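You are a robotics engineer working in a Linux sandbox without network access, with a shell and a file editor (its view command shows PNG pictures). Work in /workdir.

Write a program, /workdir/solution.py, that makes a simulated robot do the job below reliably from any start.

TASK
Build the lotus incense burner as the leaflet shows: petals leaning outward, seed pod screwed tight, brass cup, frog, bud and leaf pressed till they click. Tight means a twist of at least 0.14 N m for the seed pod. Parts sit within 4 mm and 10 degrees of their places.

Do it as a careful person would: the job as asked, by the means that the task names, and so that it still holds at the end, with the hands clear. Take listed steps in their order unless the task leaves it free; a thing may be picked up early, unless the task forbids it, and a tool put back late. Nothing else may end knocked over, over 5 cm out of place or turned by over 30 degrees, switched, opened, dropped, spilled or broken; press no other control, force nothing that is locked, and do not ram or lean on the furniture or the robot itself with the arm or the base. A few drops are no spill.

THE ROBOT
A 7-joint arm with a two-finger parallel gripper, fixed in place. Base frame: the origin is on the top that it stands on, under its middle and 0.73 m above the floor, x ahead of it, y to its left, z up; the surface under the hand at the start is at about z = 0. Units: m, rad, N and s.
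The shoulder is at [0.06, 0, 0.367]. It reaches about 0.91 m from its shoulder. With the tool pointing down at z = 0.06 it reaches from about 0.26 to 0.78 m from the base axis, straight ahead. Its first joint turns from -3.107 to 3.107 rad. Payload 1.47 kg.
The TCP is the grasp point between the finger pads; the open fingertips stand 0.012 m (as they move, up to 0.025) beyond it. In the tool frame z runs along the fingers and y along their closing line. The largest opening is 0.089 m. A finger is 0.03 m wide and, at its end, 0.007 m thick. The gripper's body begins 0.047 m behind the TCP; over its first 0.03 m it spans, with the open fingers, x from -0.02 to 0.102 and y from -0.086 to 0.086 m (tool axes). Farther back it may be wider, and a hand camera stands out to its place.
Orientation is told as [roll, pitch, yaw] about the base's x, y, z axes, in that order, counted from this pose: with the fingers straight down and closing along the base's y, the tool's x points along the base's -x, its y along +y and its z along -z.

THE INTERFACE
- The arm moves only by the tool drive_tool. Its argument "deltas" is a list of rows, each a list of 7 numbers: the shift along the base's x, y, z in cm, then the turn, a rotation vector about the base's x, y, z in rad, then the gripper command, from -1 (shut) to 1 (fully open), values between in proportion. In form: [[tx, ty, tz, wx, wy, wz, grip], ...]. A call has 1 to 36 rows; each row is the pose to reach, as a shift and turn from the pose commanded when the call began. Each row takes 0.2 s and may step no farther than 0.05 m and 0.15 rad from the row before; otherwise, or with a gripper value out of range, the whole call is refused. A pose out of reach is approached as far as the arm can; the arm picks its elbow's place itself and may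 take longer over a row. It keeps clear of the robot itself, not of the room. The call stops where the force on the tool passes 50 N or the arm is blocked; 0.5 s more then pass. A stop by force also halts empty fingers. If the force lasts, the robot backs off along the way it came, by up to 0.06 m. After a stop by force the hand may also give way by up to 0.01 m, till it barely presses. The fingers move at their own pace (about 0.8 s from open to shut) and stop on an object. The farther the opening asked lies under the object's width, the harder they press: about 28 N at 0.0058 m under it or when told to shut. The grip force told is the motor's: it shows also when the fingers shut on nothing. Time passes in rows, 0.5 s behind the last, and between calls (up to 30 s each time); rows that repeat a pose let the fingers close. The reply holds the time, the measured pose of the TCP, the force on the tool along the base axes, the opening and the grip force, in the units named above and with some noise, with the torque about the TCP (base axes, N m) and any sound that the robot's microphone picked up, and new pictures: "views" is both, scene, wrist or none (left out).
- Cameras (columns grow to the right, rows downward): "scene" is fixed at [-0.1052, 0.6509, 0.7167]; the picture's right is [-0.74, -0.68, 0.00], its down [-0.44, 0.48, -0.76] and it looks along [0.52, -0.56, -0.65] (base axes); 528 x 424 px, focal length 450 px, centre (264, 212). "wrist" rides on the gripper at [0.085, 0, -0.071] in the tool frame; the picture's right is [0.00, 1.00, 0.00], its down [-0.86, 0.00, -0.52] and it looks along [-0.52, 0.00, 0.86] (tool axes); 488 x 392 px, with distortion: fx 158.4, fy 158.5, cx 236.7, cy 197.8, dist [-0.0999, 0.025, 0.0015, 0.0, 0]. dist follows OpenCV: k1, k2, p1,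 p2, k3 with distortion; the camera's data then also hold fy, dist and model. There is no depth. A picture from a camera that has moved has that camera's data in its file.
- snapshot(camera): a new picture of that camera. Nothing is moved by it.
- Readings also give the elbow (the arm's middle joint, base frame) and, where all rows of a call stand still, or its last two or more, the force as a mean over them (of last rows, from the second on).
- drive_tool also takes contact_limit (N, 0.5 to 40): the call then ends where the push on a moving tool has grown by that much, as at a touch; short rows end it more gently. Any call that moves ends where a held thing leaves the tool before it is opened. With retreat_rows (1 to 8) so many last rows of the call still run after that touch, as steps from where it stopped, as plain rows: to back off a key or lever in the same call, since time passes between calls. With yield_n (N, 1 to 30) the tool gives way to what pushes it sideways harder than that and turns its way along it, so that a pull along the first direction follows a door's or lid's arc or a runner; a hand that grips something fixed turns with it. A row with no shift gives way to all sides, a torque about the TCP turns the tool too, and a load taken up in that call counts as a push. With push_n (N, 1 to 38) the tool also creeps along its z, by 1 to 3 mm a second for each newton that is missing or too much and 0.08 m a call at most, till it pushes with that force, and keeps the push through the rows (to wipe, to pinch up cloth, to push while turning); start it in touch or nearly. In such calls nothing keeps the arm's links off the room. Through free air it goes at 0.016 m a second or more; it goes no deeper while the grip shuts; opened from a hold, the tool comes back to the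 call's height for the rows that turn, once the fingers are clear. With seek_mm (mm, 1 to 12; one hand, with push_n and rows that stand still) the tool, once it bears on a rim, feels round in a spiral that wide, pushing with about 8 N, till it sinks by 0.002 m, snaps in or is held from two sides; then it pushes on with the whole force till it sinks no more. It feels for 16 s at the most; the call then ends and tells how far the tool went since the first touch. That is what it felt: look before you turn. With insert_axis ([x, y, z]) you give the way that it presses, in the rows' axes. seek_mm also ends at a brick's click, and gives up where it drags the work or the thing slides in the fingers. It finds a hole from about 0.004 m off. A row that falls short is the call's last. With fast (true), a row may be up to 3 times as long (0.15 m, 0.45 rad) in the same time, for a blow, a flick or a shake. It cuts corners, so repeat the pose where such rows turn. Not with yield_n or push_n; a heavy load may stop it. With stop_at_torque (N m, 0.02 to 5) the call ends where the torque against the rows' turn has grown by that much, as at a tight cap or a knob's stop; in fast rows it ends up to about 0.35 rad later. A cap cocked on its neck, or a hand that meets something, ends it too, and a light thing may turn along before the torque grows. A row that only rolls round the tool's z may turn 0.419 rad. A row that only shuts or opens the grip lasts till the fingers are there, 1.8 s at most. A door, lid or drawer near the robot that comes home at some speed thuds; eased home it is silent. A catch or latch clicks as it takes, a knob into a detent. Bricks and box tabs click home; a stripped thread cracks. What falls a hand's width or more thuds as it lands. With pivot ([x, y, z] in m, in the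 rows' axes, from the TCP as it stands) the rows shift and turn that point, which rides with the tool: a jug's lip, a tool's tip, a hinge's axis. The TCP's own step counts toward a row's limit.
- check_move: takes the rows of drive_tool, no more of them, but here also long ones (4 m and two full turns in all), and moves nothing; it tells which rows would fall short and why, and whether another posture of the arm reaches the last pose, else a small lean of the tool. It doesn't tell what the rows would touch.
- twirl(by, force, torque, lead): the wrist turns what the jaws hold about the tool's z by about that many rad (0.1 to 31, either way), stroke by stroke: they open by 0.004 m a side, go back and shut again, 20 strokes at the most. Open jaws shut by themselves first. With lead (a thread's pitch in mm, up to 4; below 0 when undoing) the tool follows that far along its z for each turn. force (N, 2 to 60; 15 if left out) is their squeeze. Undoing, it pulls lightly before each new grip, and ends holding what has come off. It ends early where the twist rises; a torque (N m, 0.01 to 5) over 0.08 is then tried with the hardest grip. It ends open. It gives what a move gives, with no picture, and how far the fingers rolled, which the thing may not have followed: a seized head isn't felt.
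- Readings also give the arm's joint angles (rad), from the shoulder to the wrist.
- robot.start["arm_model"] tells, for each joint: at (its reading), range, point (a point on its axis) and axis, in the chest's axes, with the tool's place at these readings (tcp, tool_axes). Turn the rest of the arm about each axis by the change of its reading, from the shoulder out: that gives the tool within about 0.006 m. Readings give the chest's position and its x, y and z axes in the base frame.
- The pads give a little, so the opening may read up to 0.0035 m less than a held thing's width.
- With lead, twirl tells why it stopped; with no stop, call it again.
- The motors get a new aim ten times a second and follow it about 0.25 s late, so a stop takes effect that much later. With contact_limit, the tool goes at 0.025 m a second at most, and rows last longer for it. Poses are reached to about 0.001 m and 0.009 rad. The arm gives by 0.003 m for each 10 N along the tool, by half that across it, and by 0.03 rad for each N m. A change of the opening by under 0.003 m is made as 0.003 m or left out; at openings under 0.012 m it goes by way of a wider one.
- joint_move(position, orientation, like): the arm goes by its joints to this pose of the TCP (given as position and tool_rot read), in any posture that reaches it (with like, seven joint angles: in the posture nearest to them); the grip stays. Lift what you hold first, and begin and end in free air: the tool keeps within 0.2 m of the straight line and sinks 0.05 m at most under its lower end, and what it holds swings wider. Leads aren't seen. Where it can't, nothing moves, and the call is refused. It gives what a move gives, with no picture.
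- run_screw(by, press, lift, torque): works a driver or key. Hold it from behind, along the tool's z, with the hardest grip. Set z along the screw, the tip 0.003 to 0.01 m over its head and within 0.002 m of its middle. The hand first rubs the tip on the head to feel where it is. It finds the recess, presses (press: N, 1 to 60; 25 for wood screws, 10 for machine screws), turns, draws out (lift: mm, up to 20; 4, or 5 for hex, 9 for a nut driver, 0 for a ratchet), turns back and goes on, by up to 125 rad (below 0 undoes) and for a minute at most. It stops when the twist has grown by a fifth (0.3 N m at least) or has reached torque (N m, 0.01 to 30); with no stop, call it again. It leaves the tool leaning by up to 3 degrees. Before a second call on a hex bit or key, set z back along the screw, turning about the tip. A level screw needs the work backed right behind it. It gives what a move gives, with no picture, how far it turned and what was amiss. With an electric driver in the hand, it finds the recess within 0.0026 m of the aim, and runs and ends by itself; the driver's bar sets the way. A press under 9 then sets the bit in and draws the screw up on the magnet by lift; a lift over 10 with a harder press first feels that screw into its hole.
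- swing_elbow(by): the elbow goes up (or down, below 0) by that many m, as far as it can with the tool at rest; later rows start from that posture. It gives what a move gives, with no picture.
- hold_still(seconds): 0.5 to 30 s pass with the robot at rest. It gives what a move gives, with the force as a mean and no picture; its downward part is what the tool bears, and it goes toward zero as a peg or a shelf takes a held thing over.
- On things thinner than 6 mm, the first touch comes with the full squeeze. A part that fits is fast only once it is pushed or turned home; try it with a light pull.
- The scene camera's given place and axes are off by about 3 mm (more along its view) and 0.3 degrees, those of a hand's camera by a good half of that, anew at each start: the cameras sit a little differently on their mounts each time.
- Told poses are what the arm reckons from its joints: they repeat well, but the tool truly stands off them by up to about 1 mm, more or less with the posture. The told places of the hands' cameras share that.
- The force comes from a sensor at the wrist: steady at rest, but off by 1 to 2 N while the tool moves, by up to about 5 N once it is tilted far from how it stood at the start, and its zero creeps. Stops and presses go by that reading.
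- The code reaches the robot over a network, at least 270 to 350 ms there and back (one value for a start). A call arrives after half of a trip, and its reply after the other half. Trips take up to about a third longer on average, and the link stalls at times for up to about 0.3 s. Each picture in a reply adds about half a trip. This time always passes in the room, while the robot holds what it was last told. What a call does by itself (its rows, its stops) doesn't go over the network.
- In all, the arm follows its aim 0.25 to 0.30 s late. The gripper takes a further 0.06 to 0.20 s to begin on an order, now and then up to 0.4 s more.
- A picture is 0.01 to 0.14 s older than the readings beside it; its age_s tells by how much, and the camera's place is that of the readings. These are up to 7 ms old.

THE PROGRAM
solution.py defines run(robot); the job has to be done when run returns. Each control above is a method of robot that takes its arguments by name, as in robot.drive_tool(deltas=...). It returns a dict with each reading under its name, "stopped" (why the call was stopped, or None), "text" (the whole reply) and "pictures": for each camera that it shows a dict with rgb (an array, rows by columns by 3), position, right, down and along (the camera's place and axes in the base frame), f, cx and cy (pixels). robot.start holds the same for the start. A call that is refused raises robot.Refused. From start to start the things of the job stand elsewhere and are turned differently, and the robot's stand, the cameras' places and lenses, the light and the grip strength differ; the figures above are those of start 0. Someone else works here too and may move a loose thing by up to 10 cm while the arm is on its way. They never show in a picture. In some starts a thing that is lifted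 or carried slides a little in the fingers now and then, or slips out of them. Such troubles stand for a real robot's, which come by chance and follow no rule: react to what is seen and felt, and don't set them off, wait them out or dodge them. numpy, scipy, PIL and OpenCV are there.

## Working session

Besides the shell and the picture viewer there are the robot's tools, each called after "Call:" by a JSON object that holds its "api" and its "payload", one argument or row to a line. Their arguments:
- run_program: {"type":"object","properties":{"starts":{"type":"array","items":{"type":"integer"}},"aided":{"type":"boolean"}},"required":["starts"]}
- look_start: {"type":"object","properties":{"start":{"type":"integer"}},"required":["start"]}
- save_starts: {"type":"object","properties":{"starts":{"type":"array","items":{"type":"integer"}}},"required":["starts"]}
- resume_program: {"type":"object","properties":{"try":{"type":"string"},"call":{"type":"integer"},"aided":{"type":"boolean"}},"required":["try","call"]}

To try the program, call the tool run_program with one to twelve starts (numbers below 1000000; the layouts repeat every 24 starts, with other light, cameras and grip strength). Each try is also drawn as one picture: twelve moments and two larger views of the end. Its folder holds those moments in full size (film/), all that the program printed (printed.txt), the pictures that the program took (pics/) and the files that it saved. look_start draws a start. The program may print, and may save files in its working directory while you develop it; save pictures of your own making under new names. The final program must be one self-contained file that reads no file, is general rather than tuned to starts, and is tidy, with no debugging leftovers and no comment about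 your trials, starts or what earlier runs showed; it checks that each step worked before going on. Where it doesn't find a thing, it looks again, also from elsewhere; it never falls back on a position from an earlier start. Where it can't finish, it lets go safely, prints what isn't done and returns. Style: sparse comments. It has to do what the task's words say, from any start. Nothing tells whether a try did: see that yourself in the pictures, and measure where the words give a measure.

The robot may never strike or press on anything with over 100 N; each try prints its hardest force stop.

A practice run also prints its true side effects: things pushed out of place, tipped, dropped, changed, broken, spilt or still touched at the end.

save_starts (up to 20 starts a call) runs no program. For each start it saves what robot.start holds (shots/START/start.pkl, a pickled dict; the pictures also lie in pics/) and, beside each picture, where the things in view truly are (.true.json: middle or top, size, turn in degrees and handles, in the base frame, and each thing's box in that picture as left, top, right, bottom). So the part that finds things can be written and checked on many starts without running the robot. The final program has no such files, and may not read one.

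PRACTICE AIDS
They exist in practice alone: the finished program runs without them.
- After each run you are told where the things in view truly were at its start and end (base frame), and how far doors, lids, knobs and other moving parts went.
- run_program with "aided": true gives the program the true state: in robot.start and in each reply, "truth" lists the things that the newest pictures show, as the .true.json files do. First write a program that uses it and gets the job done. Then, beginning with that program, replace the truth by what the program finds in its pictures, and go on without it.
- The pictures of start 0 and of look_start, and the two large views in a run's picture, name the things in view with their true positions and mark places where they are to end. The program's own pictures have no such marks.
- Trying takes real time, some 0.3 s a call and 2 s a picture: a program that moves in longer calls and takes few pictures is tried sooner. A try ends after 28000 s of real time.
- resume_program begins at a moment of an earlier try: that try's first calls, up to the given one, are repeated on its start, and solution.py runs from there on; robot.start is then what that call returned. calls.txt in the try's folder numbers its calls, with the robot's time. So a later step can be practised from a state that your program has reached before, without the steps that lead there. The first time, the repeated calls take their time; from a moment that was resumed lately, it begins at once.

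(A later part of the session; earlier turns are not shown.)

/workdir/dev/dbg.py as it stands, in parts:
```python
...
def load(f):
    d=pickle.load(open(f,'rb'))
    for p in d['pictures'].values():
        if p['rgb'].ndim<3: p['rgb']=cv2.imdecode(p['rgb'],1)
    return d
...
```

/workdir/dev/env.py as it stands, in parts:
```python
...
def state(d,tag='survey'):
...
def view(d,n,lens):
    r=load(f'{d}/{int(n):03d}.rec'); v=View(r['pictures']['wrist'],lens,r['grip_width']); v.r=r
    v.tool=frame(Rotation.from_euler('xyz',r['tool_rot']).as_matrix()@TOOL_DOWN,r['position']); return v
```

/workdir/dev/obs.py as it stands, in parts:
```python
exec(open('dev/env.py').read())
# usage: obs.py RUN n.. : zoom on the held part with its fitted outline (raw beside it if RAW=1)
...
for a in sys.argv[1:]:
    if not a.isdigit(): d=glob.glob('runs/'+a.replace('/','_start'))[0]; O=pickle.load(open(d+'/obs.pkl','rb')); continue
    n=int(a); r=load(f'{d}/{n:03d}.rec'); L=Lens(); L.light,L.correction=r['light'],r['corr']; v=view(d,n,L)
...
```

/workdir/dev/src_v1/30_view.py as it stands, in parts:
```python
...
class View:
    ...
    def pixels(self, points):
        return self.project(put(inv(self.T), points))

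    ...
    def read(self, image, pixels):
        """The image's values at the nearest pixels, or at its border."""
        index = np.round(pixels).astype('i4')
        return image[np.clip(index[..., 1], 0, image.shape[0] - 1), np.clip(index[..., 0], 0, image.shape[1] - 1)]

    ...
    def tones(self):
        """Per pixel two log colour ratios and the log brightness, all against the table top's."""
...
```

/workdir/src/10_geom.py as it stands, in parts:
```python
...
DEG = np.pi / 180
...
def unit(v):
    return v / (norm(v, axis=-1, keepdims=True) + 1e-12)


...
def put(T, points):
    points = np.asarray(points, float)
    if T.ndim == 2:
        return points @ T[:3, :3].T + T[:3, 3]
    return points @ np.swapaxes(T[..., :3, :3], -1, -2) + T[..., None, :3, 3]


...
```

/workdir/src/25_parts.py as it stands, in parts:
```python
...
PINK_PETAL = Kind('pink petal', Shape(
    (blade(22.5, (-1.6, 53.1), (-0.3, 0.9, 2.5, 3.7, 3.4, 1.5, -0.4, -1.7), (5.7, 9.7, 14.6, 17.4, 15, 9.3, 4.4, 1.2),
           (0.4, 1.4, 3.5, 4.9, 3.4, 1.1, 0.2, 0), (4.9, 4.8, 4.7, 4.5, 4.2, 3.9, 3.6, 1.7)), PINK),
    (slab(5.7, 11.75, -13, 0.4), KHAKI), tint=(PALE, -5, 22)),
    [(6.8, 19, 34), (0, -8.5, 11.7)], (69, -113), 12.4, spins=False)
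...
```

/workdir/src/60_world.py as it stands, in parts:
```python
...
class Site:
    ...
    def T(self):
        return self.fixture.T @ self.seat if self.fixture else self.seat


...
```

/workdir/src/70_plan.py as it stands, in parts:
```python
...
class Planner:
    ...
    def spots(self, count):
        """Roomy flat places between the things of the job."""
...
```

View /workdir/view/a.png

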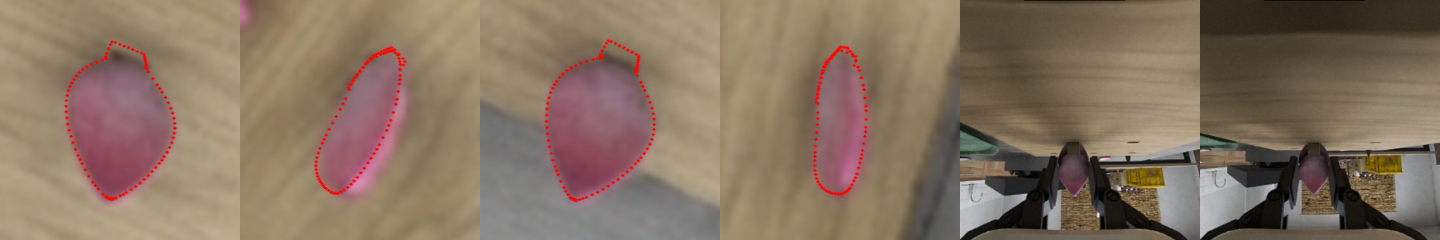

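```bash
cd /workdir && export OMP_NUM_THREADS=1 OPENBLAS_NUM_THREADS=1 && cat > /tmp/a.py <<'E'
exec(open('dev/env.py').read())
d='runs/018_start30'; W,K=state(d,'109'); O=pickle.load(open(d+'/obs.pkl','rb')); ims=[]
S=PINK_PETAL.shape
for ns in((105,106),(175,176)):
    V=[view(d,n,W.lens) for n in ns]; T=O[max(k for k in O if k<ns[0])][2]
    for v in V:
        P=put(T,S.spots[:70,:3]); N=S.spots[:70,3:6]@T[:3,:3].T; f=(N*unit(v.T[:3,3]-P)).sum(1)>.3
        t=v.read(v.tones(),v.pixels(P))[f]; z=S.spots[:70,2][f]*1000
        print(' | '.join(f'{np.median(np.arctan2(t[m,1],t[m,0]))/DEG:.0f} {np.median(np.hypot(t[m,0],t[m,1])):.2f} {np.median(t[m,2]):.2f}' for m in((z<10),(z>10)&(z<22),(z>22)&(z<35),z>35) if m.any()))
E
python /tmp/a.py; grep -v '^   #\|confirm' runs/018_start30/log.txt | cut -c1-100 | sed -n '63,200p' | grep -v 'forgot\|not where' | head -44
```

```text
-17 0.23 -0.07 | 19 0.38 0.04 | 16 0.46 -0.09 | 16 0.63 -0.24
11 0.25 -0.01 | 9 0.28 0.04 | 14 0.35 -0.01 | 18 0.52 0.02
3 0.25 -0.16 | 17 0.35 -0.05 | 16 0.51 -0.16 | 21 0.63 -0.30
9 0.23 0.03 | 14 0.38 -0.03 | 17 0.48 0.00
! no plan 0s
! drag -35,35,0
#195 c450 t1056 pink petal 506,1,26 t69 y-34 m0.88 v2
! no plan 0s
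! drag -48,27,0
#199 c465 t1090 pink petal -142,-201,6 t69 y-62 m0.88 v2
! no plan 0s
#201 c470 t1102 pink petal 482,13,26 t69 y-30 m0.89 v2
  plan 3.8 rack 49,-307,20 t0 y137 lean 33 36 pad -10,-0,22  in 2s
  held #204 w33.6 s0.79 -9.9,0.4,21.8 1,-1,-1
! #268 c563 advance the pink petal does not go in
  replan 6.2 spot 54,-364,29 t69 y-160 lean None 18 pad -10,1,20  in 4s
  found #275 53,-364,27 t70 y-161 m0.87
#278 c585 t1328 pink petal 53,-364,26 t70 y-159 m0.84 v2
  plan 3.7 rack 3,-357,20 t0 y136 lean 64 6 pad -10,0,21  in 2s
  held #281 w34.0 s0.74 -9.6,0.6,20.1 -0,-1,-1
! #357 c691 advance the pink petal does not go in
  replan 3.1 rack 122,-330,19 t0 y136 lean None 9 pad -10,1,21  in 2s
! #418 c770 advance the pink petal does not go in
  replan 3.5 rack 69,-372,20 t0 y-42 lean None 21 pad -9,1,22  in 2s
#438 c801 t1760 pink petal 70,-372,20 t2 y-42 m0.79 v2
  plan 1.0 dish 273,-168,41 t0 y130 lean 10 12 pad 11,0,21  in 0s
  held #441 w34.0 s0.77 10.6,0.8,19.9 1,3,1
  seated #468 True s0.92 1.8,0.1,2.3 r -0.7,1.0,-0.1
#471 c852 t1870 pink petal -142,-201,5 t69 y-61 m0.88 v2
! no plan 0s
! drag None
! #470 c852 advance no grip on the pink petal
#473 c860 t1890 pink petal -142,-201,7 t69 y-65 m0.89 v2
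! no plan 0s
! drag None
! #472 c860 advance no grip on the pink petal
#475 c867 t1904 pink petal -142,-201,7 t69 y-63 m0.90 v2
! no plan 0s
! drag None
! #474 c867 advance no grip on the pink petal
#477 c874 t1919 pink petal -142,-201,7 t69 y-66 m0.90 v2
! no plan 0s
! drag None
! #476 c874 advance no grip on the pink petal
#479 c881 t1934 pink petal -142,-201,7 t69 y-64 m0.89 v2
! no plan 0s
! drag None
! #478 c881 advance no grip on the pink petal
```

```bash
cd /workdir && wc -l src/*.py dev/*.py && cat dev/build.sh
```

```text
    99 src/10_geom.py
   116 src/20_shapes.py
   104 src/25_parts.py
   295 src/30_view.py
    83 src/40_chain.py
   261 src/50_hand.py
   265 src/60_world.py
    45 src/65_clutter.py
   249 src/70_plan.py
   151 src/75_scout.py
   208 src/80_skills.py
   125 src/90_run.py
    99 dev/base.py
    14 dev/cam.py
    25 dev/dbg.py
    30 dev/e_collect.py
    34 dev/e_peck.py
    51 dev/env.py
    32 dev/f_petal.py
    18 dev/f_round.py
    19 dev/f_round2.py
    98 dev/fit.py
    58 dev/fitdish.py
    35 dev/fitmodels.py
    55 dev/fitpetal.py
    12 dev/lay.py
     9 dev/obs.py
     5 dev/pics.py
    20 dev/sheet.py
    16 dev/t_cal.py
     9 dev/t_chain.py
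    44 dev/t_col.py
    22 dev/t_find.py
    17 dev/t_plan.py
    69 dev/trace.py
  2792 total
#!/bin/bash
# no arg: final program; "t": traced program; other args: traced + tails
cd /workdir
if [ -z "$1" ]; then cat src/*.py > solution.py; else shift; cat src/*.py dev/dbg.py dev/trace.py "$@" > solution.py; fi
python -m py_compile solution.py && rm -rf __pycache__
```

```bash
cd /workdir && cat src/00* src/10_geom.py src/20_shapes.py src/25_parts.py 2>/dev/null
```

```text
"""Builds the lotus incense burner in the leaflet's order, guided by the wrist camera and by touch."""
from copy import copy

import cv2
import numpy as np
from numpy.linalg import inv, norm
from scipy import ndimage
from scipy.interpolate import CubicSpline
from scipy.spatial import ConvexHull, cKDTree
from scipy.spatial.transform import Rotation

MM = 0.001
DEG = np.pi / 180
UP = np.array([0.0, 0.0, 1.0])
LEVEL = 1 - UP
TOOL_DOWN = np.diag([-1.0, 1.0, -1.0])


class Setback(Exception):
    """A step did not work out and has to be looked at anew."""


# ---------------------------------------------------------------- geometry

def unit(v):
    return v / (norm(v, axis=-1, keepdims=True) + 1e-12)


def pose(turn=(0, 0, 0), at=(0, 0, 0)):
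    """4x4 poses from rotation vectors and positions; both broadcast."""
    turn, at = np.broadcast_arrays(np.asarray(turn, float), np.asarray(at, float))
    T = np.zeros(turn.shape[:-1] + (4, 4))
    T[..., :3, :3] = Rotation.from_rotvec(turn.reshape(-1, 3).copy()).as_matrix().reshape(turn.shape + (3,))
    T[..., :3, 3] = at
    T[..., 3, 3] = 1
    return T


def frame(axes, at):
    return pose(Rotation.from_matrix(axes).as_rotvec(), at)


def shift(*v):
    return pose(at=np.squeeze(v))


def yawed(angle):
    return pose(np.multiply.outer(angle, (0, 0, 1.0)))


def pitched(angle):
    return pose(np.multiply.outer(angle, (0, 1.0, 0)))


def rotvec(T):
    return Rotation.from_matrix(T[..., :3, :3].reshape(-1, 3, 3)).as_rotvec().reshape(T.shape[:-2] + (3,))


def put(T, points):
    points = np.asarray(points, float)
    if T.ndim == 2:
        return points @ T[:3, :3].T + T[:3, 3]
    return points @ np.swapaxes(T[..., :3, :3], -1, -2) + T[..., None, :3, 3]


def about(point, turn):
    return pose(turn, point) @ shift(-np.asarray(point))


def between(A, B, share):
    T = pose(np.multiply.outer(share, rotvec(B @ inv(A)))) @ A
    T[..., :3, 3] = A[:3, 3] + np.multiply.outer(share, B[:3, 3] - A[:3, 3])
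    return T


def gap(A, B):
    return norm(A[:3, 3] - B[:3, 3]), norm(rotvec(A @ inv(B)))


def tilt_of(T):
    return np.arccos(np.clip(T[..., 2, 2], -1, 1))


def heading(v):
    return np.arctan2(v[..., 1], v[..., 0])


def polar(angle, radius=1.0, z=0.0):
    return np.stack(np.broadcast_arrays(radius * np.cos(angle), radius * np.sin(angle), z), -1)


def lattice(*axes):
    return np.stack(np.meshgrid(*axes, indexing='ij'), -1).reshape(-1, len(axes))


def thinned(points, step):
    return points[np.unique(np.round(points / step).astype(int), axis=0, return_index=True)[1]]


# ---------------------------------------------------------------- shapes (sizes given in mm)

def lathe(profile, sides=32, step=2.0, at=(0, 0)):
    """Mesh of rings from (radius, height) pairs that run from the bottom upward."""
    profile = np.array(profile, float)
    rings = np.vstack([profile[:1]] + [np.linspace(a, b, int(np.ceil(norm(b - a) / step)) + 1)[1:]
                                       for a, b in zip(profile, profile[1:])])
    radius = np.maximum(rings[:, :1], 0.01) * (1 + (np.pi / sides) ** 2 / 3)
    return (polar(np.arange(sides) * 2 * np.pi / sides, radius, rings[:, 1:]) + (*at, 0)) * MM


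def slab(thick, wide, low, high, counts=(3, 7, 7), bevel=0.4):
    x, y = thick / 2, wide / 2
    half = np.vstack([np.linspace((x, bevel - y), (x, y - bevel), counts[1] + 1),
                      np.linspace((x - bevel, y), (bevel - x, y), counts[0] + 1)])
    ring = np.vstack([half, -half])
    inset = ring * (1 - bevel / x, 1 - bevel / y)
    rings = [ring * 0.01, inset] + [ring] * (counts[2] + 1) + [inset, ring * 0.01]
    heights = np.r_[low, low, np.linspace(low + bevel, high - bevel, counts[2] + 1), high, high]
    return np.array([np.c_[r, np.full(len(r), z)] for r, z in zip(rings, heights)]) * MM


def egg(centre, radii, pitch=0.0):
    angles = np.linspace(0, np.pi, 11)
    ball = lathe(np.c_[np.sin(angles), -np.cos(angles)], 16)
    return put(shift(np.multiply(centre, MM)) @ pitched(pitch * DEG), ball * radii)


def blade(lean, length, bow, half_width, hollow, thick):
    """A petal's blade, from tables along its length; it leans toward +x."""
    s = np.r_[0, np.linspace(0, 1, 29), 1]
    stations = (0, 0.07, 0.2, 0.4, 0.6, 0.8, 0.93, 1)
    bow, half_width, hollow, thick = (CubicSpline(stations, row)(s)[:, None]
                                      for row in (bow, half_width, hollow, thick))
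    around, ends = (np.arange(28) + 0.5) * np.pi / 14, np.r_[0.02, np.ones(29), 0.02][:, None]
    across, side = np.sin(around) * ends, np.sign(np.cos(around)) * np.abs(np.cos(around)) ** 0.6 * ends
    along = length[0] + (length[1] - length[0]) * s[:, None] + 0 * across
    mesh = np.stack([bow - hollow * across ** 2 + thick / 2 * side, half_width * across, along], -1)
    return put(pitched(lean * DEG), mesh * MM)


def spots(faces, count):
    """An even choice of faces (middle, normal, area, paint), each standing for the area around it."""
    keys = np.hstack([faces[:, :3] / np.sqrt(faces[:, 6].sum()), 0.12 * faces[:, 3:6]])
    far, owner, chosen = np.full(len(faces), np.inf), np.zeros(len(faces), int), []
    for k in range(count):
        chosen.append(far.argmax())
        new = norm(keys - keys[chosen[-1]], axis=1)
        owner[new < far], far = k, np.minimum(far, new)
    area = np.bincount(owner, faces[:, 6], count)
    mean = np.stack([np.bincount(owner, faces[:, 6] * column, count) for column in faces[:, :6].T], 1)
    return np.c_[mean / (area[:, None] + 1e-12), area / 2, faces[chosen, 7]]


class Shape:
    """Ring meshes, each with its paint; marks are painted or sharp edges on upward faces, with outward normals."""

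    def __init__(self, *pieces, marks=None, lowest=-1.0, tint=None):
        self.lowest, self.paints = lowest, [paint for _, paint in pieces]
        self.meshes = [mesh for mesh, _ in pieces]
        edges, faces = [], []
        for mesh, paint in pieces:
            beside = np.roll(mesh, -1, 1)
            area = np.cross(beside[:-1] - mesh[1:], beside[1:] - mesh[:-1])
            normal = unit(area * 1e6)
            for a, b, left, right in ((mesh[1:-1], beside[1:-1], normal[:-1], normal[1:]),
                                      (mesh[:-1], mesh[1:], np.roll(normal, 1, 1), normal)):
                edges.append(np.stack([(a + b) / 2, b - a, left, right], -2).reshape(-1, 4, 3))
            middle = (mesh[:-1] + mesh[1:] + beside[:-1] + beside[1:]) / 4
            faces.append(np.dstack([middle, normal, norm(area, axis=-1), np.full(area.shape[:2], paint)]))
        self.middle, self.span, self.left, self.right = np.vstack(edges).transpose(1, 0, 2)
        self.spots = np.vstack([spots(f.reshape(-1, 8), 70 if i == 0 else 30) for i, f in enumerate(faces)])
        self.spots[70:, 6] *= 2
        if tint:
            paint, low, high = tint
            self.spots[:70, 7][(self.spots[:70, 2] > low * MM) & (self.spots[:70, 2] < high * MM)] = paint
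            self.paints.append(paint)
        self.points = thinned(np.vstack([mesh.reshape(-1, 3) for mesh in self.meshes]), 1.5 * MM)
        self.centre = (self.points.min(0) + self.points.max(0)) / 2
        self.hull = self.points[ConvexHull(self.points).vertices]
        self.size = norm(self.points - self.centre, axis=1).max()
        self.marks = np.zeros((0, 2, 3)) if marks is None else np.array(marks)

    def draw(self, view, T, mask, corner=0, zoom=1):
        for mesh in self.meshes:
            rings = np.round((view.pixels(put(T, mesh)) - corner) * zoom * 16).astype('i4')
            for i in range(len(rings) - 1):
                cv2.fillConvexPoly(mask, cv2.convexHull(rings[i:i + 2].reshape(-1, 2)), 1, shift=4)
        return mask

    def outline(self, view, T):
        """Points on the visible edges, their outward directions in the picture and their weights."""
        eye = put(inv(T), view.T[:3, 3])
        rays = unit(self.middle - eye)
        left, right = (self.left * rays).sum(1), (self.right * rays).sum(1)
        i = np.flatnonzero((left * right < 0) & (self.middle[:, 2] > self.lowest))
        outward = unit(np.abs(right[i, None]) * self.left[i] + np.abs(left[i, None]) * self.right[i])
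        along = unit(np.cross(rays[i], outward))
        length = np.abs((self.span[i] * along).sum(1))
        marks = self.marks[unit(eye - self.marks[:, 0])[:, 2] > 0.45]
        points, outward = np.vstack([self.middle[i], marks[:, 0]]), np.vstack([outward, marks[:, 1]])
        along, length = np.vstack([along, np.cross(UP, marks[:, 1])]), np.r_[length, np.full(len(marks), 3 * MM)]
        at, ahead, out = (view.pixels(put(T, points + 1e-4 * d)) for d in (0, along, outward))
        weight = length * norm(ahead - at, axis=1) * 1e4
        normal = unit((ahead - at)[:, ::-1] * (1, -1))
        normal *= np.sign((normal * (out - at)).sum(1))[:, None]
        keep = (weight > 0.1) & view.inside(at, 5)
        if keep.any():
            corner = at[keep].min(0) - 4
            size = ((at[keep].max(0) + 4 - corner) * 3).astype(int)
            mask = self.draw(view, T, np.zeros(size[::-1], 'u1'), corner, 3)
            beyond = np.clip(np.round((at + normal - corner) * 3).astype(int), 0, size - 1)
            keep[:len(i)] &= mask[beyond[:len(i), 1], beyond[:len(i), 0]] == 0
        return points[keep], normal[keep], np.minimum(weight[keep], 2.5) / 2


# ---------------------------------------------------------------- the parts

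TOP, WOOD, GLAZE, KHAKI, WHITE, PINK, PALE, BRASS, LIME, MOSS, GREEN, BROWN = range(12)
# Hue and its tolerance in degrees, range of saturation, range of brightness; all against the table top.
PAINTS = {TOP: (0, 90, 0, 0.05, -0.5, 0.25), WOOD: (-63, 5, 0.17, 0.33, -0.5, 0.5),
          GLAZE: (-157, 9, 0.2, 0.6, -0.7, 0.5), KHAKI: (-80, 3, 0.17, 0.45, -0.7, 0.6),
          WHITE: (90, 90, 0, 0.12, 0.36, 2), PINK: (29, 8, 0.2, 0.9, -0.7, 2), PALE: (58, 35, 0.08, 0.6, 0.15, 2),
          BRASS: (-72, 8, 0.42, 2, -1.7, 1), LIME: (-95, 4, 0.35, 2, -0.9, 0.8),
          MOSS: (-113, 6, 0.22, 0.5, -0.9, 0.5), GREEN: (-122, 6, 0.45, 1.2, -0.9, 0.6),
          BROWN: (-23, 10, 0.11, 0.36, -2, -0.4)}
RACK_TOP = 20 * MM
TAB = 13 * MM
PINK_SEATS = yawed((180 + 72 * np.arange(5)) * DEG) @ shift(25.5 * MM, 0, 41 * MM)
WHITE_SEATS = yawed(72 * np.arange(5) * DEG) @ shift(46 * MM, 0, 27 * MM)
GREEN_SOCKET, PINK_SOCKET, PEG = (76.05, 55.25), (76.05, -55.25), (-88, 0)


def ring_marks(at, radius, z, count):
    outward = polar(np.arange(count) * 2 * np.pi / count)
    return list(np.stack([(outward * radius + (*at, z)) * MM, outward], 1))


def slot_marks(seats, width):
    edge = [((s * 3, u * width, 0), (s, 0, 0)) for s in (1, -1) for u in np.linspace(-0.33, 0.33, 5)]
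    edge += [((u, s * width / 2, 0), (0, s, 0)) for s in (1, -1) for u in (-0.8, 0.8)]
    return [(put(T, np.multiply(at, MM)), T[:3, :3] @ out) for T in seats for at, out in edge]


def socket(at):
    return lathe([(11.5, 13), (9.8, 24.5), (9.3, 25), (0, 25)], 24, at=at)


HUB = Shape((lathe([(57.1, 14), (57.1, 25.5), (56.6, 26.5), (55.6, 27), (35, 27), (35, 39.5), (34.5, 40.5),
                    (33.5, 41), (3.8, 41), (3.8, 55), (0, 55)], 96), KHAKI),
            (socket(GREEN_SOCKET), GREEN), (socket(PINK_SOCKET), PINK),
            marks=slot_marks(PINK_SEATS, 12) + slot_marks(WHITE_SEATS, 16)
            + ring_marks(GREEN_SOCKET, 3.8, 25, 8) + ring_marks(PINK_SOCKET, 3.8, 25, 8), lowest=16.5 * MM)
DISH = Shape((lathe([(116, 0), (120, 14), (114, 15), (100, 11), (58, 10)], 120, 4), GLAZE),
             *zip(HUB.meshes, (KHAKI, GREEN, PINK)), (lathe([(2.9, 10), (2.9, 20), (0, 20)], 8, at=PEG), BRASS))
PINK_SLOTS = pose(at=np.array([(-75, -68, 20), (-75, 0, 20), (-75, 68, 20), (-5, -34, 20), (-5, 34, 20)]) * MM)
WHITE_SLOTS = pose(at=np.array([(-75, -74, 20), (-75, 0, 20), (-75, 74, 20), (0, -37, 20), (0, 37, 20)]) * MM)
PINK_HOLE, WHITE_HOLE = (75, -50), (80, 70)
PINK_RACK, WHITE_RACK = (Shape((slab(210, 220, 0, 20, (70, 70, 4)), WOOD), lowest=15 * MM,
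                               marks=slot_marks(slots, width) + ring_marks(hole, 3.8, 20, 8))
                         for slots, width, hole in ((PINK_SLOTS, 12, PINK_HOLE), (WHITE_SLOTS, 16, WHITE_HOLE)))
PLATE = Shape((slab(280, 430, 0, 100), TOP))
LEAFLET = Shape((put(pitched(28.5 * DEG), slab(3, 420, 0, 301, (1, 50, 40))), WHITE))


class Kind:
    """A sort of part. Its z points up in the finished burner.

    holds are (x, z, width across y) of the places to grip it: the first to fit it, the second only to turn it over.
    lies are the tilts at which it rests; stem is how deep it stands in a rack.
    """

    def __init__(self, name, shape, holds, lies, stem=0.0, spins=True, round=True):
        self.name, self.shape, self.spins, self.round = name, shape, spins, round and spins
        self.holds = [(np.array([x, 0, z]) * MM, width * MM) for x, z, width in holds]
        self.hold, self.stem, self.lies = self.holds[0][0], stem * MM, np.multiply(lies, DEG)
        self.heart = shape.meshes[0].reshape(-1, 3).mean(0)

    def resting(self, tilt, height=0.0):
        """Its pose at that tilt on a flat top, with the heart over the origin."""
        T = pitched(tilt) @ shift(-self.heart)
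        return shift(0, 0, height - put(T, self.shape.hull)[:, 2].min()) @ T

    def rests(self, height):
        """Its poses at rest at that height, the commonest first; a stem or tab may stand in a hole."""
        standing = [self.resting(0, height - self.stem)] if self.stem and height else []
        return standing + [self.resting(tilt, height) for tilt in self.lies]


PINK_PETAL = Kind('pink petal', Shape(
    (blade(22.5, (-1.6, 53.1), (-0.3, 0.9, 2.5, 3.7, 3.4, 1.5, -0.4, -1.7), (5.7, 9.7, 14.6, 17.4, 15, 9.3, 4.4, 1.2),
           (0.4, 1.4, 3.5, 4.9, 3.4, 1.1, 0.2, 0), (4.9, 4.8, 4.7, 4.5, 4.2, 3.9, 3.6, 1.7)), PINK),
    (slab(5.7, 11.75, -13, 0.4), KHAKI), tint=(PALE, -5, 22)),
    [(6.8, 19, 34), (0, -8.5, 11.7)], (69, -113), 12.4, spins=False)
WHITE_PETAL = Kind('white petal', Shape(
    (blade(39, (-2.1, 58.4), (0.1, 1.5, 3.8, 6.1, 6.5, 4.7, 2.3, 0.5), (7.2, 12.3, 18.2, 22.8, 21.8, 14.2, 6.7, 1.5),
           (0.5, 1.9, 4.8, 7.9, 6.2, 1.7, 0.2, 0), (4.9, 4.9, 4.8, 4.7, 4.5, 4.3, 4.2, 2.1)), WHITE),
    (slab(5.8, 15.7, -13, 0.5), KHAKI), tint=(PALE, 40, 50)),
    [(15.5, 21.3, 45.5), (0, -8.5, 15.7)], (51.5, -128), 12.4, spins=False)
POD = Kind('seed pod', Shape(
    (lathe([(0, 0), (10.4, 0), (11.6, 13), (18.6, 27.3), (18.6, 41.1), (18.1, 41.8), (9.2, 41.8), (9.2, 28), (0, 28)],
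           40), LIME), marks=ring_marks((0, 0), 9.2, 41.8, 16)), [(0, 35, 37), (0, 7, 22.5)], (0, 73, 180))
CUP = Kind('brass cup', Shape(
    (lathe([(0, 0), (8.2, 0), (8.6, 0.6), (9, 18.6), (8.7, 19), (7, 19), (7, 3), (0, 3)], step=1.5), BRASS),
    marks=ring_marks((0, 0), 7, 19, 14)), [(0, 15, 18), (0, 4, 17.5)], (0, 90, 180))
CONE = Kind('incense cone', Shape(
    (lathe([(0, 0), (6.2, 0), (5.9, 18.6), (3.3, 26.9), (1, 33.5), (0, 34)], 24, 1.5), BROWN)), [(0, 16, 12)], (0, 90))
FROG = Kind('frog', Shape(
    (lathe([(0, 0), (15.9, 0), (17, 1.7), (17, 11), (15.5, 13.5), (0, 14)], 40), MOSS),
    (egg((-1.9, 0, 23), (13.7, 7.1, 6.5), -27), MOSS), (egg((7.5, 0, 29.5), (7, 5.3, 3.2), -10), MOSS),
    *[(egg((-3.5, y, 19), (7, 3, 4.2), -25), MOSS) for y in (8.7, -8.7)]), [(0, 8, 34)], (0, 100, -100), round=False)
BUD = Kind('bud', Shape(
    (lathe([(0, 87.5), (7.7, 88.2), (11.9, 92.8), (13.1, 99.5), (12, 105.9), (8.8, 114.1), (1.4, 123), (0, 123.2)]),
     PINK), (lathe([(0, 0), (2.3, 0), (3, 87.5)], 16, 2.5), BRASS)), [(0, 99, 26), (0, 55, 5.6)], (84,), 17)
LEAF = Kind('leaf', Shape(
    (lathe([(0, 74.6), (3.7, 74.6), (22.4, 79.6), (26.9, 83), (27.2, 88), (26.5, 91), (0, 90)], 48), GREEN),
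    (lathe([(0, 0), (2.7, 0), (3.1, 9), (3.7, 74.6)], 16, 2.5), BRASS)),
    [(0, 86, 54), (0, 45, 6.8)], (74, 180), 17)
```

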